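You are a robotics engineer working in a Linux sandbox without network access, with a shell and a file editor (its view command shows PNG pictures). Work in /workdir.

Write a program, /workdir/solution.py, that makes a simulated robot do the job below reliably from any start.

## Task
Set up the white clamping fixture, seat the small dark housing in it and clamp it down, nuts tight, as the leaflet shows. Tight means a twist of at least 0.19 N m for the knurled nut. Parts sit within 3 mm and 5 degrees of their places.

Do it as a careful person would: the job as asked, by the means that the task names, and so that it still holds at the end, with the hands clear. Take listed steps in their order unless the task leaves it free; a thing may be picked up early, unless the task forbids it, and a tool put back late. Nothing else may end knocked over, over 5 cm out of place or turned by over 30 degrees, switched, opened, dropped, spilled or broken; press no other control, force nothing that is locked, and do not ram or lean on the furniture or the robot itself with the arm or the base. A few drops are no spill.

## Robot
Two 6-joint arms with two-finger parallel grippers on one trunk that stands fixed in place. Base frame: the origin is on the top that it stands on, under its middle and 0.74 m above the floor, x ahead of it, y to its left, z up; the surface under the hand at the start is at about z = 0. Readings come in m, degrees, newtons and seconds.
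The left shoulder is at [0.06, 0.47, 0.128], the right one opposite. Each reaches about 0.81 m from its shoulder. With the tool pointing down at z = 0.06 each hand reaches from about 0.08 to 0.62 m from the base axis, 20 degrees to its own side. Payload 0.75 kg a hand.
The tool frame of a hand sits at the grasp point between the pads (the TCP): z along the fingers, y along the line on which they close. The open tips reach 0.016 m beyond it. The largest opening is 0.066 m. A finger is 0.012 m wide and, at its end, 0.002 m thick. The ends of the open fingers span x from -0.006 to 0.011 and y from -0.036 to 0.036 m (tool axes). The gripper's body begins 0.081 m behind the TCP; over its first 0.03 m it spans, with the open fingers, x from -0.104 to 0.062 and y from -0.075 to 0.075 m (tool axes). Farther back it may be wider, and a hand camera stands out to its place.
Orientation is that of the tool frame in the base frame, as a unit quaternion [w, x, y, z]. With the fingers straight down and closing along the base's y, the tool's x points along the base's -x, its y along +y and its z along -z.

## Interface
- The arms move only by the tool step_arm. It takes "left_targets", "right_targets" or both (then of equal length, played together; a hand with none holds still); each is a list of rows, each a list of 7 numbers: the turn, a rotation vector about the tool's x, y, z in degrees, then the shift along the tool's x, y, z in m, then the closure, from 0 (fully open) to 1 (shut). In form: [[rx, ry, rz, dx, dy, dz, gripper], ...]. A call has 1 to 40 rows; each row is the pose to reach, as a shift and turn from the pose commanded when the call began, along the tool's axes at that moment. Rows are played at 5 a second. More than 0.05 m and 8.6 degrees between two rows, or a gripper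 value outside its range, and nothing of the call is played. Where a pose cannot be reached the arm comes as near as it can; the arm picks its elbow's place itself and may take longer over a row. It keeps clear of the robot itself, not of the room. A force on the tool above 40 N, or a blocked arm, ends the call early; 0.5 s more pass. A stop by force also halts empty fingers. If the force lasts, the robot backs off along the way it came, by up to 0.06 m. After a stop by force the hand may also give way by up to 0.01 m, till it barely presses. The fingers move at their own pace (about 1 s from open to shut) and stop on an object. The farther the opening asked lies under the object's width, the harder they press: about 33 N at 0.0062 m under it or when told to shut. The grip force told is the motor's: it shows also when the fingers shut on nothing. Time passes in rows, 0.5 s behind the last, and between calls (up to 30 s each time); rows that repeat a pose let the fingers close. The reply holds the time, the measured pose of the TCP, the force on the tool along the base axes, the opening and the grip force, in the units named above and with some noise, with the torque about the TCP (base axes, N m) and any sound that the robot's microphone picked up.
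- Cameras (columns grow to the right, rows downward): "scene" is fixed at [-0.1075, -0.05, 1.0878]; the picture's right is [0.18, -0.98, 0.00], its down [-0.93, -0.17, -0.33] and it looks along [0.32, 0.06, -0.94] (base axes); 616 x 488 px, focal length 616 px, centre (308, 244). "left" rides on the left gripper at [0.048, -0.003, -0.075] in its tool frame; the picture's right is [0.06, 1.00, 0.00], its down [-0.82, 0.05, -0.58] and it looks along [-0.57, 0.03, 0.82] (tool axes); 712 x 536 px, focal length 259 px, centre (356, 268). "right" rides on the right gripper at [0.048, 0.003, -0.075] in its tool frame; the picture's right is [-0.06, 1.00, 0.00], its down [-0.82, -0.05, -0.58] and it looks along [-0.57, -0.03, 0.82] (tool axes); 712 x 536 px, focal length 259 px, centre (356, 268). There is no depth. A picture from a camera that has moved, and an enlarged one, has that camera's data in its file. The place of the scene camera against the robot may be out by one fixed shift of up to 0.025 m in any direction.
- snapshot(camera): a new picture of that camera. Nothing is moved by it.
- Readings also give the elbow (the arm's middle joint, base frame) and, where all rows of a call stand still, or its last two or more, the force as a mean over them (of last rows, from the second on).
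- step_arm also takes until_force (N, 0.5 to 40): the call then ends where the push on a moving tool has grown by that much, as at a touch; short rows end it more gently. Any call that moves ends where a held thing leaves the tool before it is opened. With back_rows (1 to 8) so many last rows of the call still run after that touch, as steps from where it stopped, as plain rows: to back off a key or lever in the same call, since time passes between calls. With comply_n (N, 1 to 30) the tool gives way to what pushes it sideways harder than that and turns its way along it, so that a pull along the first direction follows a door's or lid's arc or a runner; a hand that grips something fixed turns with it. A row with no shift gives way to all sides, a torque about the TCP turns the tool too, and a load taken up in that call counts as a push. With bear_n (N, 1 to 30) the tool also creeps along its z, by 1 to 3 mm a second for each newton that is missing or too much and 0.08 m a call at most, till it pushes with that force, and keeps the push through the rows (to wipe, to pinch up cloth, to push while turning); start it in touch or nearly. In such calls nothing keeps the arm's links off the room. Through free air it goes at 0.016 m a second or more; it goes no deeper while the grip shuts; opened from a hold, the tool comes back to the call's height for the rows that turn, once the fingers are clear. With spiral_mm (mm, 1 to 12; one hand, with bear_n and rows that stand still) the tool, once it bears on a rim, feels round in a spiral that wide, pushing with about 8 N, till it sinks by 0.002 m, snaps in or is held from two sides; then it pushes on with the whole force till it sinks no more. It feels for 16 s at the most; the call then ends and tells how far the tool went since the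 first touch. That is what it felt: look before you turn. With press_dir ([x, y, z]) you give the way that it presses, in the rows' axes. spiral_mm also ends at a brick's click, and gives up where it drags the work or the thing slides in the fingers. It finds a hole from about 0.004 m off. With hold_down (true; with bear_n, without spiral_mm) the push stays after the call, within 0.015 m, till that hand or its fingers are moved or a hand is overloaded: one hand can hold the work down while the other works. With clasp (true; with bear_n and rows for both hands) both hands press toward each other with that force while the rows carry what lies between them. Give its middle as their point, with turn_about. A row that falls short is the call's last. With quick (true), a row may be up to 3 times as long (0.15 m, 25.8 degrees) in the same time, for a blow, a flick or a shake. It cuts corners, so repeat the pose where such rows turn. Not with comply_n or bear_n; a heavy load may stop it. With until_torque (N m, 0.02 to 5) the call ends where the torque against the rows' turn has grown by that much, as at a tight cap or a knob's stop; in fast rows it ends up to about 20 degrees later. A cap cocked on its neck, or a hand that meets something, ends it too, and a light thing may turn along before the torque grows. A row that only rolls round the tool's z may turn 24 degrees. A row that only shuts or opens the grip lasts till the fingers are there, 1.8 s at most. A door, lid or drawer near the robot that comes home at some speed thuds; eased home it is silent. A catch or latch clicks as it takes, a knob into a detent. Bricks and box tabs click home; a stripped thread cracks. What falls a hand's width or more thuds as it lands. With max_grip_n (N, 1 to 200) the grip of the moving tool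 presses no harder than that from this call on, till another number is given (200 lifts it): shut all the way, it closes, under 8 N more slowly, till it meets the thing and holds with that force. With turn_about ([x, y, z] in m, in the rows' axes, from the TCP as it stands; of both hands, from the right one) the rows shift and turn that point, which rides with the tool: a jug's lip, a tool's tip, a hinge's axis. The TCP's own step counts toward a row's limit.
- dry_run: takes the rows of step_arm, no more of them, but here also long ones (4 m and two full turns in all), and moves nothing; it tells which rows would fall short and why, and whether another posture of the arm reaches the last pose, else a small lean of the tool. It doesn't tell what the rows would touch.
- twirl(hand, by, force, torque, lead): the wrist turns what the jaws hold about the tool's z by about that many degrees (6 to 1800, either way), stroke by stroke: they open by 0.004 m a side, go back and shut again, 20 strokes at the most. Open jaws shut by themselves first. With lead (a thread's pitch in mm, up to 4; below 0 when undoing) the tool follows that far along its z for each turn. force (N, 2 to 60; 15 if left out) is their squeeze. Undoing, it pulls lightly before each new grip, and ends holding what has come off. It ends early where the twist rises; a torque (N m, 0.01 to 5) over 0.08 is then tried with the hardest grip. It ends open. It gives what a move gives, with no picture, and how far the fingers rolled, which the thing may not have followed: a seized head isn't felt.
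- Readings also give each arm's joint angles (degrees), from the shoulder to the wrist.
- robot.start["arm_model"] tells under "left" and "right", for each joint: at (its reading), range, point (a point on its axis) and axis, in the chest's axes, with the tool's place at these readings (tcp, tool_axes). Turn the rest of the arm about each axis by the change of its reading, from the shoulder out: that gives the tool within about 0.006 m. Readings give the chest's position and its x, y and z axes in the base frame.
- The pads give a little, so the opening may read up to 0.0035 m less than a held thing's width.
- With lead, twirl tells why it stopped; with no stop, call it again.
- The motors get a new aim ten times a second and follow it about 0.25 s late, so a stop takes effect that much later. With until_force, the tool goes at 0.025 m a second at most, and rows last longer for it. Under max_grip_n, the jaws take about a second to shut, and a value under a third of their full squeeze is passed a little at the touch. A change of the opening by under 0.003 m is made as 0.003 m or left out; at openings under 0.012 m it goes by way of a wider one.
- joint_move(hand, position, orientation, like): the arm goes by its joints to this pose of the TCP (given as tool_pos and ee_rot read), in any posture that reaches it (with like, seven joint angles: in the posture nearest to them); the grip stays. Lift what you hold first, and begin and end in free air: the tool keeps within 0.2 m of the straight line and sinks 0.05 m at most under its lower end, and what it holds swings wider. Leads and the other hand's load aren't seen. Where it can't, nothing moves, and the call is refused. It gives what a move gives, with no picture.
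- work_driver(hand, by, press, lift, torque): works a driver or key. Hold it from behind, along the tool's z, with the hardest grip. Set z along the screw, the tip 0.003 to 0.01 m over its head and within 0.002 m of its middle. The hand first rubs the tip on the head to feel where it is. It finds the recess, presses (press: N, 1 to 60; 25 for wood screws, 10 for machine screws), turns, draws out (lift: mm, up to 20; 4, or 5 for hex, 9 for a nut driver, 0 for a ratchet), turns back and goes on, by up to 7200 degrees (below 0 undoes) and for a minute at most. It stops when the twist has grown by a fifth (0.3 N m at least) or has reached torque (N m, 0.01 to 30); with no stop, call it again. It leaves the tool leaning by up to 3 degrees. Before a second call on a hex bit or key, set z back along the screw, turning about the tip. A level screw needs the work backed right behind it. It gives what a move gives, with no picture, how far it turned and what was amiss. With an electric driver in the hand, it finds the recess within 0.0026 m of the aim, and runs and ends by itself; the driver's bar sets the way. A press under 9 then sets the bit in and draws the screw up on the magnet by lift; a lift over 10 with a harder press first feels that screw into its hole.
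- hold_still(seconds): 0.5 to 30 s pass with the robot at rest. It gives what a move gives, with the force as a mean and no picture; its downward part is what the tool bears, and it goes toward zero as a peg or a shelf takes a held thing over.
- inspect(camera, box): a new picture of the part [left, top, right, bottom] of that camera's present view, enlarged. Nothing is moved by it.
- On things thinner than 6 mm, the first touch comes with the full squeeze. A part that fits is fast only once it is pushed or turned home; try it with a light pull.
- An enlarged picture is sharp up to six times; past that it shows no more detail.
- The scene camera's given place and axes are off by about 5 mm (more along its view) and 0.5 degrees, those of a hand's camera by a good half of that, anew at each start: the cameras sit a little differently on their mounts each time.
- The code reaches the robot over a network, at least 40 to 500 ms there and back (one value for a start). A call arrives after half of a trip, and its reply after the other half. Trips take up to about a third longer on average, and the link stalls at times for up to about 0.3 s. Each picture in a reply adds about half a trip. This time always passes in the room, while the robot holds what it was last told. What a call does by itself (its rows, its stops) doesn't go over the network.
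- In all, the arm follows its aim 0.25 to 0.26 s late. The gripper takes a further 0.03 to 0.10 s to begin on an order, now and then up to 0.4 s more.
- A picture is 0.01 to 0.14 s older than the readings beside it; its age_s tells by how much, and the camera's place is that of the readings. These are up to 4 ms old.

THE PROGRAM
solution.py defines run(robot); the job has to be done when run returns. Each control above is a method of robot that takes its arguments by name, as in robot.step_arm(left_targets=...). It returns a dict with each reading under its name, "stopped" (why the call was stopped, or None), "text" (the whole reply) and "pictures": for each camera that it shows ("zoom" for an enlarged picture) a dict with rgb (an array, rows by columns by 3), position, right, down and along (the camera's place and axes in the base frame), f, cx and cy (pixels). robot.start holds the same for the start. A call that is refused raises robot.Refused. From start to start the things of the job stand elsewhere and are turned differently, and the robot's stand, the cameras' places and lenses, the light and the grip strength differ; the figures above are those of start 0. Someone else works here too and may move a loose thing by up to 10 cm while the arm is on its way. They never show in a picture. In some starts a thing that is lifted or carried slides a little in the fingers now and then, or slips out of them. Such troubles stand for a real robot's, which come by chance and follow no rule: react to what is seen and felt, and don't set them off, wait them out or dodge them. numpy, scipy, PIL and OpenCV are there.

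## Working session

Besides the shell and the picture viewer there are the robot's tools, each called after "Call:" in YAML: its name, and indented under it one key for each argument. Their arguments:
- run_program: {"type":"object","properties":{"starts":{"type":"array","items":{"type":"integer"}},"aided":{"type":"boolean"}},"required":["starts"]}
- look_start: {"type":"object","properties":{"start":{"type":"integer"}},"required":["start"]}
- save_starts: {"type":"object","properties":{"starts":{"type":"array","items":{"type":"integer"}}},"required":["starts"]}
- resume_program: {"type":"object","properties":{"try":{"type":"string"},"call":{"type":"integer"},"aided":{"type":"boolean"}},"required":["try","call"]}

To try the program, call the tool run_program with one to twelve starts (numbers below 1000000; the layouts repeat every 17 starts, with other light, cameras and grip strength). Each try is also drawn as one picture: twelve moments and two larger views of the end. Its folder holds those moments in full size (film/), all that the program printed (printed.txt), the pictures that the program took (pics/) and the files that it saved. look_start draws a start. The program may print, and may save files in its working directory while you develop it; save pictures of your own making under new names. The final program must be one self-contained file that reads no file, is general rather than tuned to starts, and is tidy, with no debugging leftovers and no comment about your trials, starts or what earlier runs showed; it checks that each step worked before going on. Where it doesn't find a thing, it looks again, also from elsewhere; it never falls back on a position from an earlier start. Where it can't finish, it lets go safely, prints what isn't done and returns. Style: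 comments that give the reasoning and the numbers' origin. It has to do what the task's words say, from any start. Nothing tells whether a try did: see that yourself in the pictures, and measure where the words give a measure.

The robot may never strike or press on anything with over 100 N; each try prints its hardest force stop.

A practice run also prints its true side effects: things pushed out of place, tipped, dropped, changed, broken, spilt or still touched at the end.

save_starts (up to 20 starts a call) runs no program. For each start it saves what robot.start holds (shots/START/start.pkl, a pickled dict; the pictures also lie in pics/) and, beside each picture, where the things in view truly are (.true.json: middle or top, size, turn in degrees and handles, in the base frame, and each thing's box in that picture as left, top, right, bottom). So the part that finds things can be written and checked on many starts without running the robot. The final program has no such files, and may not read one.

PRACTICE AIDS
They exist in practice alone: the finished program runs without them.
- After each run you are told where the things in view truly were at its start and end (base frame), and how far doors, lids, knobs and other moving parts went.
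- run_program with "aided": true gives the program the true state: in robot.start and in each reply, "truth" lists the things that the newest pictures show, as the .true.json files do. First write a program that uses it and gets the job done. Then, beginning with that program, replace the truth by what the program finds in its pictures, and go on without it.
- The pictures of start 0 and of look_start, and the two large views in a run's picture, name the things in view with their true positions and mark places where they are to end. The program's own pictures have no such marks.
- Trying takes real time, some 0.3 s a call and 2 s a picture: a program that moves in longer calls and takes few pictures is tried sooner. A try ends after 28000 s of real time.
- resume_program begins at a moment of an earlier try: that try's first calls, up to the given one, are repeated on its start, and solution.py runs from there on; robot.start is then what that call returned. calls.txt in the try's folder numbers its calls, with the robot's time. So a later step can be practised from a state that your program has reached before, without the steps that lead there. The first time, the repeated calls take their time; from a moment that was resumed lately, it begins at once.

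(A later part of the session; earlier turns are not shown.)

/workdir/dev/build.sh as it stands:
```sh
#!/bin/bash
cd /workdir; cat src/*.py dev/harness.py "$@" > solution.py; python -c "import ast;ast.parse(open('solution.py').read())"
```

```bash
cd /workdir; ls; wc -l src/*.py; cat build.sh; ls dev; ls runs 2>/dev/null | tail
```

```text
dev
old
pics
runs
shots
solution.py
src
start0
tmp
   152 src/a_geometry.py
   221 src/b_fit.py
   162 src/c_things.py
   308 src/d_arm.py
   102 src/e_room.py
   192 src/f_see.py
   146 src/g_bench.py
   195 src/h_plan.py
   475 src/i_job.py
  1953 total
base0.py
build.sh
bundle.py
cal1.py
cal2.py
closeups.py
dry1.py
e1.py
e2.py
e3.py
e4.py
e40.py
e41.py
e5.py
e6.py
e_tmp.py
ed.py
exp1.py
exp2.py
fing1.py
fing2.py
fing3.py
fing4.py
fit0.py
fixfit.py
geofit.py
geofit2.py
given.py
hand1.py
harness.py
kerr.py
kfit.py
kin0.py
lag.py
lag2.py
lib.py
meas1.py
meas2.py
meas3.py
meas4.py
meas5.py
p1.py
p2.py
pics.py
ramp.py
servo.py
show.py
stage1.py
t1.py
t10.py
t11.py
t12.py
t13.py
t14.py
t15.py
t16.py
t17.py
t18.py
t19.py
t2.py
t20.py
t21.py
t22.py
t23.py
t24.py
t25.py
t26.py
t27.py
t28.py
t29.py
t3.py
t30.py
t31.py
t32.py
t33.py
t34.py
t4.py
t40.py
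t41.py
t42.py
t43.py
t44.py
t45.py
t5.py
t6.py
t7.py
t8.py
t9.py
trace.py
util.py
x1.py
x2.py
x3.py
x4.py
020_start6
021_start0
021_start10
021_start11
021_start13
021_start2
021_start4
021_start7
021_start8
022_start10cat: build.sh: No such file or directory
```

```bash
cd /workdir; cat src/i_job.py
```

```text
# ---------------------------------------------------------------- the job

class Job:
    def __init__(self, robot):
        self.link = Link(robot)
        self.bench = Bench(self.link)
        self.parked = set()
        self.seated = {}
        self.lost_near = None
        self.steps = [('find the fixture and the parts', 'get_ready')]
        for seat in SEATS:
            if seat.kind is HOUSING:
                self.steps.append(('make room round the housing', 'clear_the_way'))
            self.steps.append((f'put on a {seat.kind.name}', 'screw_on' if seat.kind is NUT else 'fill', seat))
        self.steps += [('tighten the nuts', 'tighten'), ('take the hands away', 'withdraw')]

    # -- moving

    def checked(self, arm, stopped):
        """Raises Trouble if a move was cut short or the part in the hand is gone."""
        if arm.part is not None and (arm.gap < 0.3 * min(arm.part.kind.width, 0.012) or 'left the' in (stopped or '')):
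            part, arm.part = arm.part, None
            self.bench.loose.remove(part)
            self.lost_near = place(arm.tool()) * (1, 1, 0)
            raise Trouble(f'the {part.kind.name} slipped out of the hand ({stopped})')
        if stopped:
            raise Trouble(f'the {arm.side} arm stopped: {stopped}')

    def line(self, arm, T, step=0.02, **options):
        self.checked(arm, arm.line(T, step, **options))

    def travel(self, arm, T, gap=None):
        """Takes the tool to a pose by a free way. Only one arm is out at a time; the other waits beside its foot."""
        for other in self.bench.arms:
            if other is not arm and self.parked:
                self.park(other)
        self.parked.discard(arm)
        arm.renew_aim()
        self.checked(arm, arm.follow(Relief(self.bench.things()).route(arm, arm.within(arm.solve(T))), gap=gap))

    def park(self, arm):
        if arm not in self.parked:
            arm.renew_aim()
            T = pose(pointing_down(arm.outward * 10 * DEG), (0.28, arm.outward * 0.52, 0.28))
            self.checked(arm, arm.follow(Relief(self.bench.things()).route(arm, arm.solve(T))))
            self.parked.add(arm)

    # -- getting to know the bench

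    def get_ready(self):
        bench = self.bench
        for arm in bench.arms:
            self.park(arm)
            bench.measure_fingers(arm)
        view = bench.overview()
        fit = find_fixture(view)
        if fit.support < 0.55:
            raise Trouble('the fixture is not to be seen')
        bench.fixture = pose(rot(Z, heading(fit.T)), place(fit.T) * (1, 1, 0))
        view.T = bench.scene_pose = bench.fixture @ inverse(fit.T) @ view.T
        leaflet = find_leaflet(view, bench.fixture)
        if leaflet.support > 0.6:
            bench.leaflet = inverse(bench.fixture) @ leaflet.T
        for arm in bench.arms:
            self.calibrate(arm)
        self.search(KINDS)
        note('stock', parts=[(p.kind.name, p.T, p.score) for p in bench.loose], fixture=bench.fixture)  # DEV

    def calibrate(self, arm):
        """Looks at the fixture from six quite different postures, and learns from that where the hand truly is."""
        bench, good = self.bench, 0
        # Turn of the waist from the fixture, how far short of it and how high the wrist is, and the camera's yaw.
        for side, short, height, yaw in ((0, 0.04, 0.5, 0), (-16, 0.03, 0.43, 10), (0, 0.2, 0.4, -50),
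                                         (16, 0.02, 0.44, -90), (-6, 0.03, 0.43, -160), (4, 0.02, 0.46, 45)):
            middle = apply(bench.fixture, 0.05 * Z)
            way = (middle - arm.shoulder) * (1, 1, 0)
            radius = min(length(way), np.sqrt(0.6 ** 2 - (height - arm.shoulder[2]) ** 2)) - short
            wrist = (arm.shoulder + radius * rot(Z, side * arm.outward * DEG) @ unit(way)) * (1, 1, 0) + height * Z
            R = pointing(middle - wrist, heading(bench.fixture) + yaw * arm.outward * DEG)
            T = pose(R, wrist + arm.HAND * R[:, 2])
            if Relief(bench.things()).room(arm, arm.within(arm.solve(T))[None], arm.gap)[0] < 0.015:
                continue
            self.travel(arm, T)
            view = bench.look(arm)
            fit = bench.fit_fixture(view, [3 * DEG] * 3 + [0.02] * 3, (24, 16, 12, 8, 5, 3, 2))
            if fit.support < 0.65 or not good:
                fit = max(fit, find_fixture(view, bench.fixture), key=lambda fit: fit.support)
            if fit.support > 0.6 and fit.points > 150:
                bench.sight(arm, view, fit)
                bench.calibrate()
                good += 1
        if good < 3:
            raise Trouble(f'the {arm.side} hand does not see the fixture')

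    def search(self, kinds):
        """Looks for the missing parts of these kinds: with the scene camera, then with the hands from place to place."""
        bench, near, self.lost_near = self.bench, self.lost_near, None
        for arm in bench.arms:
            self.park(arm)
        for point in box((0.12, 0.42), (-0.42, -0.14, 0.14, 0.42), [0]):
            bench.take_stock(bench.overview(point, 0.42), kinds)
        # First where the robot's head, the studs and the housing hide most from the scene camera.
        places = np.vstack([box([0.1], (0.12, -0.12), [0]), apply(bench.fixture, box([0.11], (0.1, -0.2), [0])),
                            box((0.2, 0.42), (0.35, -0.35, 0.1, -0.1, 0.5, -0.5), [0]), box([0.03], (0.28, -0.28), [0])])
        if near is not None:
            places = np.vstack([near, places[length(places - near).argsort()]])
        for point in places:
            if not bench.lacking(kinds):
                break
            arm, T = viewpoint(bench, point, 0.19)
            if arm is not None:
                self.travel(arm, T, arm.OPENING)
                bench.take_stock(bench.look(arm), bench.lacking(kinds))

    # -- handling a part

    def look_at_load(self, arm, anew=False):
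        """Measures how the part lies in the hand; it may have turned as the fingers shut, or slid since."""
        part, tool = arm.part, arm.tool()
        kind, T = part.kind, tool @ part.held
        view = self.bench.look(arm, apply(T, kind.height * Z), min(1.15 * kind.size + 0.02, 0.17))
        # Between the pads it can turn about the fingers' line and slide along them, and little else.
        grip = apply(tool, TIP - 0.003 * Z)
        freedom = np.block([[axes(tool), np.zeros((3, 3))], [np.cross(axes(tool).T, place(T) - grip).T, axes(tool)]])
        freedom = freedom * np.r_[np.array([4, 6, 3]) * DEG, np.array([3, 0.5, 1.5]) * MM]
        spread = freedom @ freedom.T
        fit = fit_part(view, kind, [T], spread)
        if fit.support < 0.75:
            changes = [(0, turn, 0, shift, 0, 0) for turn, shift in ((1.2, 0), (-1.2, 0), (3, 0), (-3, 0), (0, 1.3), (0, -1.3))]
            guesses = [nudged(T, freedom @ change) for change in np.array(changes)]
            if anew and kind is not HOUSING:
                roll = np.arctan2(part.held[1, 2], -part.held[2, 2])
                guesses += [turned(T, rot(tool[:3, 0], flat - roll), apply(T, kind.height / 2 * Z))
                            for flat in ([0] if abs(roll) < 14 * DEG else [0, roll / 2, np.sign(roll) * np.pi / 2])]
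            fit = max(fit, fit_part(view, kind, guesses, spread), key=lambda fit: fit.support)
        note('load', kind=kind.name, before=part.held, after=inverse(tool) @ fit.T, support=fit.support, gap=arm.gap)  # DEV
        if fit.support > 0.35:
            part.held = inverse(tool) @ fit.T
        part.T = tool @ part.held
        return fit.support > 0.35

    def look_closely(self, arm, part):
        """Renews the pose of the part in front of the hand."""
        bench, kind = self.bench, part.kind
        view = bench.look(arm, apply(part.T, kind.height * Z), kind.size + 0.04)
        found = [seen for seen in find_parts(view, kind, bench.ground(), True, 0.2 * (kind.sure > 0.55)) if apart(seen.T, part.T) < 0.025]
        if not found:
            fit = fit_part(view, kind, [part.T], [0.02, 0.02, 0.1, 0.005, 0.005, 0.003])
            found = [fit] if fit.support > max(kind.sure, 0.6) else []
        if not found:
            bench.doubt(part)
            bench.take_stock(bench.look(arm), [kind])
            self.lost_near = place(part.T) * (1, 1, 0) if bench.lacking([kind]) else None
            raise Trouble(f'the {kind.name} is not where it was seen')
        note('pick', kind=kind.name, before=part.T, after=found[0].T, tool=arm.tool())  # DEV
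        part.T, part.doubts, part.score = found[0].T, 0, max(part.score, 1)

    def come_down(self, arm, z):
        """Lowers the fingertips to this level, and eases off if they press on what lies there."""
        self.checked(arm, arm.lower(TIP, z, 1.2 * MM))
        for _ in range(3):
            if arm.read('contact_force')[2] > 14:  # more than the joints' friction shows
                arm.line(raised(arm.tool(), 0.5 * MM), free=False)

    def pick(self, arm, part, onward):
        """onward: what each of the part's grips will cost later on."""
        bench, kind = self.bench, part.kind
        for attempt in range(3):
            tools, cost = picks(arm, Relief(bench.things(without=[part])), part)
            T, cost = cheapest(tools, cost + onward[:, None])
            if not np.isfinite(cost):
                raise Trouble(f'the {arm.side} hand can not get at the {kind.name}')
            behind = T @ pose(p=-LOOK_BACK * Z)
            move = difference(behind, arm.tool())
            if attempt and length(move[3:]) < 0.015 and length(move[:3]) < 12 * DEG:
                break
            part.failed_grips.append(axes(T))  # till it has worked
            self.travel(arm, behind, arm.OPENING if kind is HOUSING else kind.gap)
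            part.failed_grips.pop()
            self.look_closely(arm, part)
        part.failed_grips.append(axes(T))
        # Stop just over the part, correct, then go down.
        over = kind.height - kind.tips + 3 * MM
        self.line(arm, raised(T, over), gap=kind.gap)
        arm.trim(raised(T, over), TIP, 0.7 * MM if kind.round else 1.2 * MM)
        # Heights are known to some 2 mm only. So for a thin part the tips aim lower, and stop on what it lies on.
        self.come_down(arm, apply(T, TIP)[2] - max(0, 6.5 * MM - (kind.height - kind.tips)))
        if apply(arm.tool(), TIP)[2] - apply(T, TIP)[2] > max(4 * MM, 0.6 * (kind.height - kind.tips)):
            raise Trouble(f'the fingers do not get down beside the {kind.name}')
        if arm.grip(kind.width - 4 * MM if kind is PAD else 0):
            arm.line(raised(arm.tool(), 1 * MM), free=False)
            arm.grip(kind.width - 4 * MM if kind is PAD else 0)
        note('grip', kind=kind.name, want=T, got=arm.tool(), gap=arm.gap, force=arm.read('grasp_force'), F=arm.read('contact_force'))  # DEV
        if not 0.3 * min(kind.width, 0.012) < arm.gap < kind.width + 5 * MM or arm.read('grasp_force') < 3:
            raise Trouble(f'the fingers shut to {arm.gap / MM:.0f} mm on the {kind.name}')
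        part.failed_grips.pop()
        held = inverse(arm.tool()) @ part.T
        middle = apply(held, kind.height / 2 * Z) if kind is not HOUSING else apply(held, apply(inverse(part.T) @ T, TIP))
        arm.part, part.held = part, shifted(held, -middle[1] * Y)
        self.line(arm, raised(arm.tool(), 0.015), 0.008, free=False)
        self.line(arm, raised(arm.tool(), 0.03 if kind is HOUSING else 0.015))
        self.look_at_load(arm, anew=True)

    def let_go(self, arm, rise):
        """Opens the fingers a little and draws them up."""
        part, arm.part = arm.part, None
        part.T, part.held = arm.tool() @ part.held, None
        arm.grip(HOUSING.gap if part.kind is HOUSING else min(arm.gap + LET_GO, arm.OPENING))
        self.line(arm, raised(arm.tool(), rise), free=False)
        return part

    def put_down(self, arm, taker, onward=0):
        T = resting_place(self.bench, arm, taker, onward)
        self.travel(arm, raised(T, 0.025))
        held = arm.part.held
        self.look_at_load(arm)
        T = T @ held @ inverse(arm.part.held)
        T = raised(T, -apply(T, lowest_points(arm))[:, 2].min())
        self.line(arm, raised(T, 0.008), 0.01)
        self.come_down(arm, apply(T, TIP)[2])
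        part = self.let_go(arm, 0.03)
        part.T = pose(rot(Z, heading(part.T)), place(part.T) * (1, 1, 0))
        part.handed_over_by, part.failed_grips = None if taker is arm else arm, []

    def aim_at(self, arm, seat, fixture):
        """The tool pose, nearest to the present one, that has the held part in its seat."""
        part, goal = arm.part, fixture @ seat.T
        turn = wrap(heading(arm.tool() @ part.held) - heading(goal), 2 * np.pi / len(seat.kind.turns))
        yaw = heading(arm.tool() @ part.held) - heading(goal) - (0 if seat.kind.round else turn)
        return goal @ pose(rot(Z, yaw)) @ inverse(part.held)

    def line_up(self, arm, seat, planned):
        """From the hover, brings the part to just over its entry. Returns the tool's pose for the seated part.

        Part and fixture are measured by the same camera from the same spot, so that the arm's errors cancel.
        """
        bench, part = self.bench, arm.part
        self.look_at_load(arm)
        view = bench.look(arm)
        view.ignore(part.kind.shape, part.T)
        fit = bench.fit_fixture(view)
        fixture = fit.T if fit.support > 0.5 else bench.fixture
        T = self.aim_at(arm, seat, fixture)
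        note('aim', kind=part.kind.name, fixture=bench.fixture, local=fit.T, support=fit.support, points=fit.points, T=T)  # DEV
        if length(difference(T, planned)[:2]) > 12 * DEG:
            raise Trouble(f'the {part.kind.name} has turned in the fingers')
        if apart(T, arm.tool()) > 4 * MM:
            self.line(arm, raised(T, seat.hover))
        self.line(arm, raised(T, seat.entry + 4 * MM), 0.008)
        if part.kind is HOUSING:
            self.look_at_load(arm)
            T = self.aim_at(arm, seat, fixture)
        return T

    def insert(self, arm, seat, planned):
        part, kind = arm.part, seat.kind
        self.travel(arm, raised(planned, seat.hover))
        for attempt in range(6):
            T = self.line_up(arm, seat, planned)
            held = part.held

            def height():
                return (arm.tool() @ held)[2, 3] - (T @ held)[2, 3]

            # Later tries feel round the place, in case the pictures are misread in the same way each time.
            arm.trim(shifted(T, (attempt > 1) * 1.2 * MM * rot(Z, 1.6 * attempt) @ X), place(held), 0.5 * MM)
            # The arm is soft, about 1 N a mm: a part that is caught on the entry is pressed gently, and stays high.
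            depth = max(seat.entry - 8 * MM, seat.release)
            self.checked(arm, arm.lower(place(held), (T @ held)[2, 3] + depth, seat.inside - depth - 0.5 * MM))
            note('enter', kind=kind.name, short=height() - seat.inside, off=difference(arm.tool() @ held, T @ held), force=arm.read('contact_force'))  # DEV
            # Or it tips over in the fingers.
            if height() < seat.inside and (kind is PAD or not self.look_at_load(arm) or tilt(part.T) < 10 * DEG):
                break
            self.line(arm, raised(arm.tool(), seat.hover - height()), free=False)
        else:
            raise Trouble(f'the {kind.name} does not go in')
        part.held = held
        if depth > seat.release + 0.1 * MM:
            self.line(arm, raised(T, seat.release), 0.012, free=False)
        note('seated', kind=kind.name, short=height() - seat.release, off=difference(arm.tool() @ part.held, T @ part.held), force=arm.read('contact_force'))  # DEV
        self.let_go(arm, min(seat.hover, seat.entry + 0.02) - seat.release + 0.01)
        self.confirm(arm, part, seat)

    def is_at(self, arm, kind, goal):
        """Whether the hand sees a part at this pose on the fixture. The fixture, seen from the same spot, refines the calibration."""
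        bench = self.bench
        arm.grip(arm.OPENING)
        view = bench.look(arm)
        fit = bench.fit_fixture(view)
        if fit.support > 0.6 and fit.points > 100:
            bench.sight(arm, view, fit)
            bench.calibrate()
        goal = bench.fixture @ goal
        view = bench.look(arm, apply(goal, kind.height * Z), min(1.15 * kind.size + 0.02, 0.17))
        if kind is PAD:
            # Down in the cup its edge is in the shade, but its colour shows.
            share = np.average(view.colour('red'), weights=kind.shape.silhouette(view, goal) * (1 - view.blind) + 1e-6)
            note('pad', share=share)  # DEV
            return share > 0.2
        fit = fit_part(view, kind, [goal], [0.05, 0.05, 0.03, 0.001, 0.001, 0.004])
        note('confirm', kind=kind.name, support=fit.support, error=difference(fit.T, goal), points=fit.points)  # DEV
        return fit.support > 0.5

    def confirm(self, arm, part, seat):
        """Checks in a picture that the part is in its seat; if it is not seen there, once more from another side."""
        bench, kind = self.bench, seat.kind
        goal = raised(seat.T, THREAD_START - seat.T[2, 3]) if kind is NUT else seat.T
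        part.T = bench.fixture @ goal
        bench.loose.remove(part)
        bench.placed.append(part)
        self.seated[seat] = part
        if not self.is_at(arm, kind, goal):
            arm, T = viewpoint(bench, apply(part.T, kind.height * Z), max(0.05, 0.2 - part.T[2, 3]), unlike=arm.tool())
            if arm is not None:
                self.travel(arm, T, arm.OPENING)
            if arm is None or not self.is_at(arm, kind, goal):
                self.write_off(seat)

    def write_off(self, seat):
        part = self.seated.pop(seat)
        self.bench.placed.remove(part)
        self.lost_near = place(part.T) * (1, 1, 0)
        raise Trouble(f'the {part.kind.name} is not in its place')

    def fill(self, seat):
        """Brings one part to its seat, by way of the mat if no single grip does for both ends."""
        bench, kind = self.bench, seat.kind
        for _ in range(4):
            if seat in self.seated:
                return
            if self.lost_near is not None or all(part.doubts for part in bench.spare(kind)):
                self.search([kind])
            arm, part, onward, seater, later = choose(bench, seat)
            self.pick(arm, part, onward)
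            T, cost = cheapest(*placings(arm, Relief(bench.things()), seat, bench.fixture, part.held[None]))
            note('plan', kind=kind.name, side=arm.side, cost=cost, relay=later.min() + RELAY, slant=slant(T))  # DEV
            if cost <= later.min() + RELAY + 0.5:
                return self.insert(arm, seat, T)
            self.put_down(arm, seater, later)
        raise Trouble(f'no grip of the {kind.name} suits its place')

    def clear_the_way(self):
        for arm, part in hemmed_in(self.bench):
            self.pick(arm, part, np.zeros(len(grips(part.kind))))
            self.put_down(arm, arm)

    # -- nuts

    def wind(self, arm, seat, level, step):
        """Turns a nut down to this level, by this angle a row, or till it begins to bear.

        The wrist alone turns, stroke by stroke, while the nut slides down between the pads. (The robot's own twirl
        lets this soft arm sink with every stroke.) The turns, counted from the thread's start, tell the nut's
        height better than a picture from above.
        """
        nut, end = self.seated[seat], 160 * DEG
        while nut.T[2, 3] > level + 0.05 * MM and not nut.bears:
            self.checked(arm, arm.play([arm.aim] + [arm.spun(-end)] * 3, [NUT.gap] * 3 + [0]))
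            if arm.gap < NUT.width / 2 and nut.T[2, 3] > THREAD_START - THREAD_LEAD:
                self.write_off(seat)
            self.check_nut_grip(arm)
            stroke = min(2 * np.pi * (nut.T[2, 3] - level) / THREAD_LEAD, 2 * end)
            stopped = arm.play(np.linspace(arm.aim, arm.spun(stroke - end), 2 + int(stroke / step))[1:], until_torque=0.18)
            nut.T = raised(nut.T, -THREAD_LEAD * (arm.joints()[5] + end) / (2 * np.pi))
            note('stroke', z=nut.T[2, 3] / MM, tip=apply(arm.tool(), TIP * Z) / MM, slant=slant(arm.tool()) / DEG, gap=arm.gap / MM, F=arm.read('contact_force'), M=arm.twist, stopped=stopped and stopped[:30])  # DEV
            nut.bears = 'torque' in (stopped or '') and nut.T[2, 3] < seat.T[2, 3] + 4 * MM
            self.checked(arm, None if nut.bears else stopped)

    def check_nut_grip(self, arm):
        if abs(arm.gap - NUT.width) > 5 * MM:
            raise Trouble(f'the fingers shut to {arm.gap / MM:.0f} mm on a nut')

    def draw_tight(self, arm):
        """Turns the nut between the fingers in small steps till it is tight. Returns the angle that took, or infinity.

        A stop on torque comes so late that the fingers would roll off a tight nut; so the twist is read at rest.
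        """
        self.checked(arm, arm.play([arm.aim, arm.spun(-60 * DEG), arm.spun(-50 * DEG), arm.spun(-50 * DEG)], NUT.gap))
        friction = arm.twist
        self.checked(arm, arm.grip(0))
        self.check_nut_grip(arm)
        most = 0
        for angle in np.arange(1, 25) * 4 * DEG:
            self.checked(arm, arm.play([arm.spun(angle - 50 * DEG)] * 2))
            twist = arm.twist - friction
            most = max(most, twist)
            note('step', angle=angle / DEG, spin=arm.joints()[5] / DEG + 50, twist=twist, friction=friction, gap=arm.gap / MM, F=arm.read('contact_force'), yaw=[t['yaw'] for t in self.link.state.get('truth', []) if 'nut' in t['name'] and length(t['centre'] - place(arm.tool())) < 0.03])  # DEV
            # 0.19 N m are asked for, and the reading is good to some 0.03. Where the twist falls again, the pads slip.
            if twist > 0.28 or twist < most - 0.09:
                return angle if most > 0.24 else np.inf
        return np.inf

    def turn_nut(self, seat, level, firmly):
        """Turns a nut down to this level; firmly: and draws it tight if it bears. Returns the angle that this last took."""
        nut, angle = self.seated[seat], np.inf
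        arm, T = round_stud(self.bench, nut, THREAD_START - MM, self.bench.arms)
        _, above = round_stud(self.bench, nut, THREAD_START + NUT.height + 8 * MM, [arm])
        self.travel(arm, above, NUT.gap)
        arm.trim(above, TIP * Z, 1.2 * MM)
        self.line(arm, T, 0.008)
        arm.trim(T, 0.008 * Z, 0.7 * MM)
        self.wind(arm, seat, level, (10 if firmly else 23) * DEG)
        if firmly and nut.bears:
            angle = self.draw_tight(arm)
        arm.grip(NUT.gap)
        self.checked(arm, arm.follow(arm.straight(pose(axes(above) @ rot(Z, arm.joints()[5] - arm.solve(above)[5]), place(above))), 0.015, free=False))
        note('nut', k=SEATS.index(seat) - 13, z=nut.T[2, 3] / MM, angle=angle / DEG, bears=nut.bears)  # DEV
        return angle

    def screw_on(self, seat):
        """Puts a nut on and runs it down to just over its washer."""
        self.fill(seat)
        self.turn_nut(seat, seat.T[2, 3] + MM, False)

    def tighten(self):
        """The bars rock on the housing, and the housing on its soft pad. So the nuts are drawn down crosswise,
        a millimetre a round, till none of them gives any more."""
        seats = [SEATS[k] for k in (-4, -1, -3, -2)]
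        for depth in np.arange(8) * MM:
            if max([self.turn_nut(seat, seat.T[2, 3] - depth, True) for seat in seats]) < 14 * DEG:
                return
        raise Trouble('the nuts do not get tight')

    # -- the whole job

    def recover(self):
        """Frees the hands after a step has gone wrong."""
        for arm in self.bench.arms:
            if arm not in self.parked:
                if arm.part is None:
                    arm.grip(min(arm.gap + 0.012, arm.OPENING))
                arm.line(raised(arm.tool(), 0.03), free=False)
                if arm.part is not None:
                    self.put_down(arm, arm)

    def persist(self, step, *arguments, tries=8):
        for attempt in range(tries):
            try:
                if attempt:
                    self.recover()
                return step(*arguments)
            except Trouble as trouble:
                if attempt == tries - 1:
                    raise
                print(f'Trying again: {trouble}.')

    def give_up(self, trouble):
        left = collections.Counter(step[0] for step in self.steps)
        print(f'Giving up: {trouble}. Not done:', '; '.join(what + f' ({n} times)' * (n > 1) for what, n in left.items()) + '.')
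        for step in (self.recover, self.withdraw):
            try:
                self.persist(step, tries=2)
            except Trouble as trouble:
                print(f'The hands are not clear: {trouble}.')

    def withdraw(self):
        for arm in self.bench.arms:
            self.park(arm)

    def work(self):
        while self.steps:
            checkpoint(self, self.steps[0][0])  # DEV
            _, step, *arguments = self.steps[0]
            self.persist(getattr(self, step), *arguments)
            self.steps.pop(0)


def run(robot):
    job = Job(robot)
    try:
        job.work()
    except Trouble as trouble:
        job.give_up(trouble)
```

```bash
cd /workdir; cat src/h_plan.py src/c_things.py; cat dev/build.sh
```

```text
# ---------------------------------------------------------------- choosing hand, grip and posture
# Every choice gets a cost: about 1 for something awkward, infinite for what can't be done.

LEANS = np.array([0, 3, 6, 9, 13, 18, 24, 30, 37, 44, -3, -6, -9, -13, -18, -24, -30, -37, -44]) * DEG
TIP_CORNERS = np.array([(-1.5, 0, 16), (8.5, 0, 16)]) * MM
LOOK_BACK = 0.045  # the hand looks at a part from this far behind its grip
SIGHT = unit(TIP + LOOK_BACK * Z - (0.048, 0, -0.075))  # the camera's line of sight to it then, in the tool's axes
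LET_GO = 9 * MM  # by how much the fingers open to let go
RELAY = 2.5  # the cost of putting a part down on the mat to take it anew


def grips(kind):
    """The ways to hold a part, as poses of the tool in its frame. The tool may lean about the fingers' line."""
    leans = LEANS[np.abs(LEANS) < 20 * DEG] if kind is HOUSING else LEANS
    R = pointing_down(0, leans)
    corners = R @ TIP_CORNERS.T
    lower = TIP_CORNERS[corners[:, 2].argmin(1)]
    # A far leaning finger grips with its lower corner.
    middle = np.array([2.5, 0, 16]) * MM
    touch = (R @ (middle + 0.6 * np.clip(np.abs(leans) / (20 * DEG) - 0.5, 0, 1)[:, None] * (lower - middle))[..., None])[..., 0]
    poses = pose(R, np.c_[-touch[:, :2], kind.tips - corners[:, 2].min(1)])
    if kind is HOUSING:
        # It is wider than the hand opens, so it is taken by its wall, where the fingers' line passes over its middle.
        # The fingers follow the wall's slope; else the housing would swing by that much as it is lifted.
        sites = [pose(rot(Z, yaw * DEG), np.r_[site, 0] * MM) @ turned(pose(rot(Z, turn)), rot(X, slope * DEG), 0.112 * Z)
                 for site, yaw, slope in (((16.5, 37.7), -25.3, -11.5), ((16.5, -38), 26.5, 7.5)) for turn in (0, np.pi)]
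        return np.concatenate([site @ poses for site in sites])
    return poses


def slant(tools):
    """How far the fingers are from pointing straight down."""
    return np.pi - tilt(tools)


def effort(arm, relief, tools, shifts, gap):
    """The cost of each tool pose, and of the same poses shifted: for joints near their ends and for little room."""
    q = arm.solve(np.stack([shifted(tools, shift) for shift in shifts], -3))
    ease = arm.ease(q).min(-1)
    cost = np.where(ease < 0, np.inf, 2 * (1 - np.minimum(ease, 1)) ** 2)
    able = np.isfinite(cost)
    if able.any():
        room = relief.room(arm, q[able].reshape(-1, 6), gap).reshape(-1, len(shifts)).min(1)
        cost[able] += np.where(room < 0, np.inf, np.interp(room, Relief.MARGINS, (3, 1.5, 0.7, 0.3, 0.1, 0)))
    return cost + 0.1 * np.abs(q[..., 0, 5] - arm.joints()[5])


def picks(arm, relief, part):
    """Tool poses that grip the part, and their costs: a row for each of its grips."""
    kind, T, roll = part.kind, part.T, 0
    if kind in STRAPS and tilt(T) > 14 * DEG:
        # A strap that leans far or lies on its side is taken across its width as seen from above.
        roll = np.arctan2(T[2, 1], T[2, 2])
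        corners = apply(T, kind.shape.corners)
        T = pose(rot(Z, heading(T)), np.r_[(corners.min(0) + corners.max(0))[:2] / 2, corners[:, 2].min()])
    ways, extra = [pose()], [0]
    if kind in STRAPS:
        # Rolling the hand sideways helps with its reach, and gets a finger under a leaning strap.
        best = 0 if abs(roll) > 60 * DEG else np.clip(0.6 * roll, -20 * DEG, 20 * DEG)
        choices = list(itertools.product(np.array([0, 7, -7, 14, -14, 21, -21, 28, -28]) * DEG, (0, 2.5 * MM)))
        ways = [raised(turned(pose(), rot(X, angle), kind.tips * Z), lift + (kind.width / 2 + 3 * MM) * abs(np.sin(angle)))
                for angle, lift in choices]
        extra = [((angle - best) / (12 * DEG)) ** 2 + lift / (2 * MM) for angle, lift in choices]
    ways, extra = (np.array(ways)[:, None] @ kind.turns).reshape(-1, 4, 4), np.repeat(extra, len(kind.turns))
    # In a tight spot the hand may come down off the part's middle: across it, or along a strap.
    offsets = [(0, 0, 0)] + [(along, across, 0) for along in ((0, 0.014, -0.014, 0.026, -0.026) if kind in STRAPS else [0])
                             for across in ((0, 3.5 * MM, -3.5 * MM) if kind is not HOUSING else [0])][1:]
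    all_tools, costs = [], []
    for offset in offsets:
        tools = T @ ways @ shifted(grips(kind), offset)[:, None]
        cost = effort(arm, relief, tools, (0, -LOOK_BACK * tools[..., :3, 2]), kind.gap)
        for R in part.failed_grips:
            cost = cost + 1.5 * ((axes(tools) * R).sum((-1, -2)) > 1 + 2 * np.cos(20 * DEG))
        grazing = np.clip(np.arccos(-(axes(tools) @ SIGHT)[..., 2]) / (10 * DEG) - 4.5, 0, None)
        all_tools.append(tools)
        costs.append(cost + extra + (slant(tools) / (30 * DEG)) ** 2 + grazing ** 2 + np.abs(offset) @ (1 / 0.014, 1 / 0.0035, 0))
        if costs[0].min() < 2 or arm.ease(arm.solve(tools)).max() < 0:
            break
    return np.concatenate(all_tools, 1), np.concatenate(costs, 1)


def placings(arm, relief, seat, fixture, held):
    """Tool poses that have the part in its seat, and their costs: a row for each way that it may lie in the hand."""
    kind = seat.kind
    tools = fixture @ seat.T @ kind.turns @ inverse(held)[:, None]
    cost = effort(arm, relief, tools, np.outer(np.linspace(seat.release, seat.hover, 3), Z), min(kind.width + 8 * MM, arm.OPENING))
    sideways = 0 if kind is HOUSING else np.abs(tools[..., 2, 1]) / np.sin(8 * DEG)
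    return tools, cost + (slant(tools) / (18 * DEG)) ** 2 + sideways ** 2


def round_stud(bench, nut, z, arms):
    """Of these arms the best, and its most upright pose with the fingertips at this level round a nut's stud."""
    relief, middle, options = Relief(bench.things(without=[nut])), np.r_[nut.T[:2, 3], z + 0.008], []
    for arm in arms:
        R = pointing_down(np.arctan2(*(middle - arm.shoulder)[1::-1]), np.arange(0, 25) * DEG)
        tools = pose(R, middle - 0.008 * R[..., 2])
        options.append((arm, *cheapest(tools, effort(arm, relief, tools, [0], NUT.gap) + (slant(tools) / (5 * DEG)) ** 2)))
    arm, T, cost = min(options, key=lambda option: option[2])
    if not np.isfinite(cost):
        raise Trouble('no hand gets at a nut from above')
    return arm, T


def cheapest(tools, cost):
    index = np.unravel_index(cost.argmin(), cost.shape)
    return tools[index], cost[index]


def choose(bench, seat):
    """The arm and the part for a seat, what each of its grips costs later on, and which arm seats such a part best."""
    relief, held = Relief(bench.things()), inverse(grips(seat.kind))
    later = {arm: placings(arm, relief, seat, bench.fixture, held)[1].min(1) for arm in bench.arms}
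    seater = min(bench.arms, key=lambda arm: later[arm].min())
    options = []
    for part in bench.spare(seat.kind):
        relief = Relief(bench.things(without=[part]))
        for arm in bench.arms:
            onward = np.minimum(later[arm], later[seater].min() + RELAY)
            cost = (picks(arm, relief, part)[1].min(1) + onward).min() + 10 * (arm is part.handed_over_by) + 6 * part.doubts
            options.append((cost, arm, part, onward))
    cost, arm, part, onward = min(options, key=lambda option: option[0], default=(np.inf,) * 4)
    if not np.isfinite(cost):
        for part in bench.spare(seat.kind):
            bench.doubt(part)
        raise Trouble(f'no way to bring a {seat.kind.name} to its place')
    return arm, part, onward, seater, later[seater]


def hemmed_in(bench):
    """Of the parts that come after the housing, those that will be much harder to get at once it is seated."""
    housing, found = bench.spare(HOUSING), []
    for part in [part for kind in (BAR, WASHER, NUT) for part in bench.spare(kind) if apart(part.T, bench.fixture) < 0.22]:
        now = Relief(bench.things(without=[part]))
        then = Relief(bench.things(without=[part] + housing) + bench.to_come())
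        cost, arm = min(((picks(arm, now, part)[1].min(), arm) for arm in bench.arms), key=lambda option: option[0])
        if min(picks(arm, then, part)[1].min() for arm in bench.arms) > cost + RELAY:
            found.append((arm, part))
    return found


def lowest_points(arm):
    """What may meet the mat as a part is put down: its corners and the opened fingertips, in the tool's frame."""
    part = arm.part
    return np.vstack([apply(part.held, part.kind.shape.corners), *[TIP_CORNERS + k * (arm.gap + LET_GO) * Y for k in (0.5, -0.5)]])


def resting_place(bench, arm, taker, onward=0):
    """A tool pose that stands the held part on free mat, where the taker can get at it with a grip that suits it later on."""
    part, relief, later = arm.part, Relief(bench.things()), Relief(bench.things() + bench.to_come())
    kind = part.kind
    spots = box(np.arange(0.08, 0.5, 0.01), np.arange(-0.42, 0.43, 0.01), [0])
    from_any, from_tall = (cv2.distanceTransform((later.maps[0] <= level).astype(np.uint8), cv2.DIST_L2, 5)[tuple(later.cells(spots).T)]
                           * later.CELL for level in (0, LOW - 0.01))
    free = np.minimum(from_any - (kind.foot + kind.width / 2) / 2, from_tall - kind.size / 2)
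    crowded = np.where(free < 0.006, np.inf, 2 * np.clip(1 - free / 0.04, 0, 1) ** 2 + np.clip(1.5 - from_tall / 0.08, 0, 1) ** 2)
    rough = crowded + length(spots - place(part.T))
    for hand in (arm, taker):
        outward = np.arctan2(*(spots - hand.shoulder)[:, 1::-1].T)
        rough += np.clip(1.5 - hand.ease(hand.solve(pose(pointing_down(outward), spots + 0.06 * Z))), 0, None)

    # A strap that lies rolled in the hand needn't be set down level: from well under its tipping angle it falls flat.
    rolls = np.array({PACKING: [0, 15, -15, 30, -30, 42, -42, 52, -52], BAR: [0, 15, -15, 30, -30], SADDLE: [0, 12, -12]}.get(kind, [0])) * DEG
    yaws = pose(rot(Z, np.arange(0, 360, 15) * DEG))
    tools = yaws @ pose(rot(X, rolls))[:, None] @ inverse(part.held)
    tools = raised(tools, -apply(tools, lowest_points(arm))[..., 2].min(-1))
    extra = (rolls[:, None] / (25 * DEG)) ** 2 + (tools[..., 2, 1] / np.sin(25 * DEG)) ** 2
    takes = yaws[:1 if kind.round else None, None, None] @ kind.turns[:, None] @ grips(kind)
    footprint = kind.shape.skin[kind.shape.skin[:, 2] < LOW] * (1, 1, 0)
    options = []
    while len(options) < 8 and np.isfinite(rough.min()):
        best = rough.argmin()
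        spot, cost = spots[best], crowded[best] + length(spots[best] - place(part.T))
        rough[length(spots - spot) < 0.015] = np.inf
        under = later.maps[3][tuple(np.moveaxis(later.cells(apply(yaws, footprint) + spot), -1, 0))]  # with 6 mm to spare
        there = shifted(tools, spot)
        cost = cost + np.where(under.any(1), np.inf, 0) + extra + effort(arm, relief, there, (0, 0.03 * Z), arm.gap + LET_GO)
        if np.isfinite(cost.min()):
            taking = effort(taker, later, shifted(takes, spot), (0, 0.03 * Z), kind.gap) + (slant(takes) / (30 * DEG)) ** 2
            options.append(cheapest(there, cost + (taking + np.minimum(onward, 2 * RELAY)).min((1, 2))))
            options = [option for option in options if np.isfinite(option[1])]
    if not options:
        raise Trouble(f'no place to put the {kind.name} down')
    return min(options, key=lambda option: option[1])[0]


def viewpoint(bench, point, distance, unlike=None):
    """An arm, and a pose from which its camera has the point just in front of the fingertips; if need be, from a new side."""
    relief = Relief(bench.things())
    tools = shifted(WASHER.turns @ grips(WASHER)[:, None] @ pose(p=-distance * Z), point)
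    cost = (slant(tools) / (20 * DEG)) ** 2 + (0 if unlike is None else 2 * np.cos(heading(tools) - heading(unlike)))
    options = [(arm, *cheapest(tools, cost + effort(arm, relief, tools, [0], arm.OPENING))) for arm in bench.arms]
    arm, T, cost = min(options, key=lambda option: option[2])
    return (arm, T) if np.isfinite(cost) else (None, None)


# ---------------------------------------------------------------- the things of the job
# All sizes are in mm and were measured in enlarged pictures of the parts. A part's frame sits in the
# middle of its underside, with x along its length; the fixture's sits on the bench between the studs.

STUDS = [(x, y) for y in (78, -78) for x in (29, -29)]
STUD_TOP, PLATE_TOP, BLOCK_TOP = 173, 20, 89
CUP_HOLE = (-8, -8.3)
NOSE = (5.5, -8.2)
TIP = np.array([3.5, 0, 16]) * MM  # midway between the fingertips, in the tool's frame


def fixture_shape():
    solids = [(slab(70, 175, 8, (0, PLATE_TOP - 0.6), (0, -49)), Shape.UNSEEN)]
    solids += [(lathe([(3.5, PLATE_TOP), (3.5, PLATE_TOP + 3)], bolt, 12), Shape.DARK)
               for bolt in itertools.product((-58, 58), (-212, 114))]
    solids += [(box((-40, 40), (y - 9, y + 9), (PLATE_TOP, BLOCK_TOP)), Shape.ANY) for y in (-78, 78)]
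    for stud in STUDS:
        solids += [(lathe([(3.8, BLOCK_TOP), (3.8, 155.5)], stud, 16), Shape.ANY),
                   (lathe([(4, 155), (4, 170.5), (3, STUD_TOP)], stud, 16), Shape.ANY)]
    return Shape(solids, [(rounded_box(70, 175, 8, PLATE_TOP, (0, -49)), Z, Shape.BRIGHT),
                          (ring(10.1, PLATE_TOP - 0.6, CUP_HOLE), Z, Shape.DARK),
                          (ring(20.8, PLATE_TOP - 0.6, (-5.3, -168.6)), Z, Shape.DARK)])


def strap_shape(thickness, colour, *extra):
    """A 78 x 14 mm strap with two stud holes; seen from either face."""
    holes = [(ring(4.9, z, (x, 0)), side, Shape.ANY) for x in (-29, 29) for z, side in ((thickness, Z), (0, -Z))]
    return Shape([(slab(38.75, 6.75, 2, (0, thickness)), Shape.COLOUR), *extra], holes, colour)


def saddle_shape():
    horn = np.array([(x, y, z) for x, z in ((0, 6), (18, 24), (21, 24), (21, 6)) for y in (-7, 7)], float)
    return strap_shape(6, 'blue', (horn, Shape.COLOUR), (horn * (-1, 1, 1), Shape.COLOUR))


FLANGE = np.array([(-21.5, 50.8), (-5.5, 50.8), (1.5, 49.2), (36.5, 32.6), (40.3, 29), (45.2, 18.5), (46.3, 13),
                   (46.3, -14), (44.8, -19.5), (40, -29.5), (36.8, -32.3), (2, -50), (-3, -51), (-21, -51),
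                   (-25.5, -49.7), (-44.2, -30.5), (-49.3, -18.5), (-50.7, -12), (-50.7, 11), (-49.2, 17.5),
                   (-42.8, 32), (-39.8, 36), (-26.5, 49)])
OPENING = np.array([(-18, 43), (-6, 43), (-1.5, 41.8), (31.5, 26.3), (34.3, 23.5), (37.3, 16.8), (38.2, 12),
                    (38.2, -12.5), (37.2, -17), (34.6, -23), (32, -25.5), (0, -42), (-4, -43.1), (-18.5, -43.1),
                    (-22, -42), (-37, -26), (-41.6, -17), (-42.8, -11), (-42.8, 11), (-41.8, 15.5), (-36.5, 27),
                    (-34, 30.3), (-22, 41.8)])


def housing_shape():
    """Black on the whole, so only the bright machined flange and its two lugs count as edges."""
    long_lug = np.array([(-50.7, -7.5), (-60, -7.3), (-70, -3.3), (-72.2, 0), (-70, 3.2), (-60, 7.1), (-50.7, 7.4)])
    short_lug = np.array([(46.3, 7.5), (55.7, 7.4), (61.6, 5.3), (63.6, 0), (61.6, -5.1), (55.7, -7.1), (46.3, -7.4)])
    outline = np.vstack([FLANGE[:7], short_lug, FLANGE[7:18], long_lug, FLANGE[18:]])
    bowl = np.vstack([at_level(FLANGE, 119.6), at_level(0.95 * FLANGE, 85), ring(24, 45, NOSE, 12)])
    tubes = lathe([(19, -84), (19, 84)], n=12)[:, [2, 1, 0]] + (0, 0, 100)
    solids = [bowl, tubes, lathe([(20, 0), (22, 45)], NOSE, 12)]
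    return Shape([(solid, Shape.UNSEEN) for solid in solids],
                 [(at_level(outline, 120), Z, Shape.BRIGHT), (at_level(OPENING, 120), Z, Shape.DARK)])


def finger_shape(gap):
    """Both fingers in the tool frame: a wedge that thins to the tip, and the bow at its root."""
    wedge = np.array([(8.5, 0, 16), (-1.5, 0, 16), (8.5, 1.5, 16), (-1.5, 1.5, 16),
                      (21.7, 4.3, -41), (22.5, 17.6, -40), (-18.9, 2.5, -58), (-18.9, 22, -58)])
    bow = np.array([(x, y, z) for x, z in ((22, -41), (27.5, -46), (28.5, -53), (26, -80), (-20, -80), (-20, -56))
                    for y in (2.5, 28)])
    return Shape([((solid + (0, gap / MM / 2, 0)) * (1, side, 1), contrast)
                  for solid, contrast in ((wedge, Shape.DARK), (bow, Shape.UNSEEN)) for side in (1, -1)])


LOW = 0.045  # the housing's bowl spreads out above this height; all other parts are lower


class Kind:
    """A kind of part.

    width: across the grip. tips: height of the fingertips over its underside. symmetry: how many turns about
    its upright axis look alike. sure: the share of its outline that a picture has to confirm.
    """

    def __init__(self, name, count, shape, width, tips, symmetry, sure):
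        self.name, self.count, self.shape, self.sure = name, count, shape, sure
        self.width, self.tips = width * MM, tips * MM
        self.gap = min(self.width + (22 if symmetry == 1 else 14) * MM, 0.066)  # of the fingers on their way down
        self.size = 2 * length(shape.corners[:, :2]).max()
        self.foot = length(shape.corners[shape.corners[:, 2] <= LOW, :2]).max()
        self.height = shape.corners[:, 2].max()
        self.round = symmetry > 2
        self.turns = pose(rot(Z, np.arange(symmetry) * 2 * np.pi / symmetry))


ROUND = 24  # a round part is tried in steps of 15 degrees
CUP = Kind('locating cup', 1, Shape([(lathe([(26.8, 10), (26.8, 28.6)]), Shape.UNSEEN), (lathe([(9.8, 0), (9.8, 10)]), Shape.UNSEEN)],
                                    [(ring(26.6, 29), Z, Shape.ANY), (ring(22.2, 29), Z, Shape.ANY)]), 54, 16, ROUND, 0.6)
PAD = Kind('nose pad', 1, Shape([(lathe([(19.5, 0), (19.5, 3)]), Shape.COLOUR)], [(ring(5.7, 3), Z, Shape.ANY)], 'red'), 39, 0, ROUND, 0.4)
PACKING = Kind('packing piece', 2, strap_shape(6, 'amber'), 14, 0, 2, 0.45)
SADDLE = Kind('vee saddle', 2, saddle_shape(), 14, 0, 2, 0.45)
HOUSING = Kind('housing', 1, housing_shape(), 8, 104, 1, 0.6)
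BAR = Kind('clamp bar', 2, strap_shape(12, 'amber'), 14, 4.5, 2, 0.45)
WASHER = Kind('thick washer', 4, Shape([(lathe([(11, 0), (11, 4.5), (10.5, 5)]), Shape.UNSEEN)],
                                       [(ring(10.6, 5), Z, Shape.ANY), (ring(4.7, 4.9), Z, Shape.ANY)]), 22, 0, ROUND, 0.8)
NUT = Kind('knurled nut', 4, Shape([(lathe([(12.4, 5), (12.4, 18.3), (11.9, 19)]), Shape.ANY), (lathe([(9, 0), (9, 5)]), Shape.UNSEEN)],
                                   [(ring(11.8, 19), Z, Shape.ANY), (ring(4.6, 18.8), Z, Shape.ANY)]), 25.5, 3, ROUND, 0.62)
KINDS = CUP, PAD, PACKING, SADDLE, HOUSING, BAR, WASHER, NUT
STRAPS = PACKING, SADDLE, BAR

FIXTURE = fixture_shape()
# What is fixed round the fixture, in its frame: the pad's rack with its pedestal, the packing pieces' rack, the
# walls behind and to the left, and the next station with its own parts and leaflet.
NEXT_STATION = -330
BENCH_EDGE = -45  # in the base frame; the mat ends just behind the robot's pole
STATION = Shape([(solid, Shape.UNSEEN) for solid in (
    box((45, 115), (157, 289), (0, 12)), lathe([(15, 0), (15, 22)], (80, 257), 12), box((-45, 0), (172, 262), (0, 8)),
    box((365, 500), (-1200, 1100), (0, 900)), box((-700, 500), (995, 1100), (0, 900)),
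    box((-48, 72), (-390, -335), (0, 65)), box((-150, 60), (-1200, -420), (0, 60)), box((60, 160), (-1200, -435), (0, 130)),
    np.array([(x, y, z) for x, z in ((140, 0), (290, 270), (365, 0)) for y in (-1200, -455)], float))])
# The leaflet is an A3 board that leans back by 30 degrees on a stand; its frame sits in the middle of its foot.
LEAFLET = Shape([(np.array([(x + back, y, z) for x, z in ((0, 5), (150, 265)) for back in (0, 2) for y in (-212, 212)], float),
                  Shape.BRIGHT), (np.array([(x, y, z) for x, z in ((4, 0), (154, 260), (200, 0)) for y in (-205, 205)], float),
                                  Shape.UNSEEN)])
# The robot's own pole, which leans back, and the feet of its arms, in the base frame.
STAND = Shape([(solid, Shape.UNSEEN) for solid in (
    lathe([(44, 0), (44, 12), (28, 40)], n=12), np.vstack([ring(20, 0, n=12), ring(20, 600, (-180, 0), 12)]),
    *[lathe(profile, (60, y), 12) for y in (-470, 470) for profile in ([(108, 0), (108, 15)], [(72, 0), (72, 150)])])])


class Part:
    """One part and where it is. held: its pose in the tool's frame while it is carried."""

    def __init__(self, kind, T, score=1.0):
        self.kind, self.T, self.score = kind, T, score
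        self.held = None
        self.doubts = 0  # how often a close look has found nothing here
        self.handed_over_by = None  # the arm that has put it down for the other one
        self.failed_grips = []  # the tool's axes
        self.bears = False  # of a nut: it has come down on its washer


class Seat:
    """Where a part belongs, in the fixture's frame.

    Heights are those of the part's underside: at the hover it is free of everything, at the entry it meets
    what guides it, a lead lower it is surely in, and at the release the fingers let go.
    """

    def __init__(self, kind, centre, z, entry, hover=None, lead=4.5, release=None, yaw=0):
        self.kind, self.T = kind, pose(rot(Z, yaw * DEG), np.r_[centre, z] * MM)
        self.entry, self.inside = (entry - z) * MM, (entry - lead - z) * MM
        self.hover = self.entry + 14 * MM if hover is None else (hover - z) * MM
        self.release = 0.5 * MM if release is None else (release - z) * MM


THREAD_START, THREAD_LEAD = 168.3 * MM, 1.25 * MM  # a nut slides this far down its M8 stud without being turned

# In the leaflet's order. The fingers don't fit into the cup, so the pad is let go in its mouth; over a packing
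# piece the hand's body would come down on the studs, so it slides the last 4 mm by itself.
SEATS = [Seat(CUP, CUP_HOLE, 11, PLATE_TOP), Seat(PAD, CUP_HOLE, 24.5, 40, lead=-3.5, release=40),
         *[Seat(PACKING, (0, y), BLOCK_TOP, STUD_TOP, release=BLOCK_TOP + 4) for y in (78, -78)],
         *[Seat(SADDLE, (0, y), 95, STUD_TOP, release=97) for y in (78, -78)],
         Seat(HOUSING, (0.2, -2.8), 27, 39, hover=105, yaw=-90),
         *[Seat(BAR, (0, y), 143.5, STUD_TOP, release=144.5) for y in (78, -78)],
         *[Seat(WASHER, stud, 155.5, STUD_TOP, release=159) for stud in STUDS],
         *[Seat(NUT, stud, 160.5, STUD_TOP, lead=2.7, release=165) for stud in STUDS]]
#!/bin/bash
cd /workdir; cat src/*.py dev/harness.py "$@" > solution.py; python -c "import ast;ast.parse(open('solution.py').read())"
```

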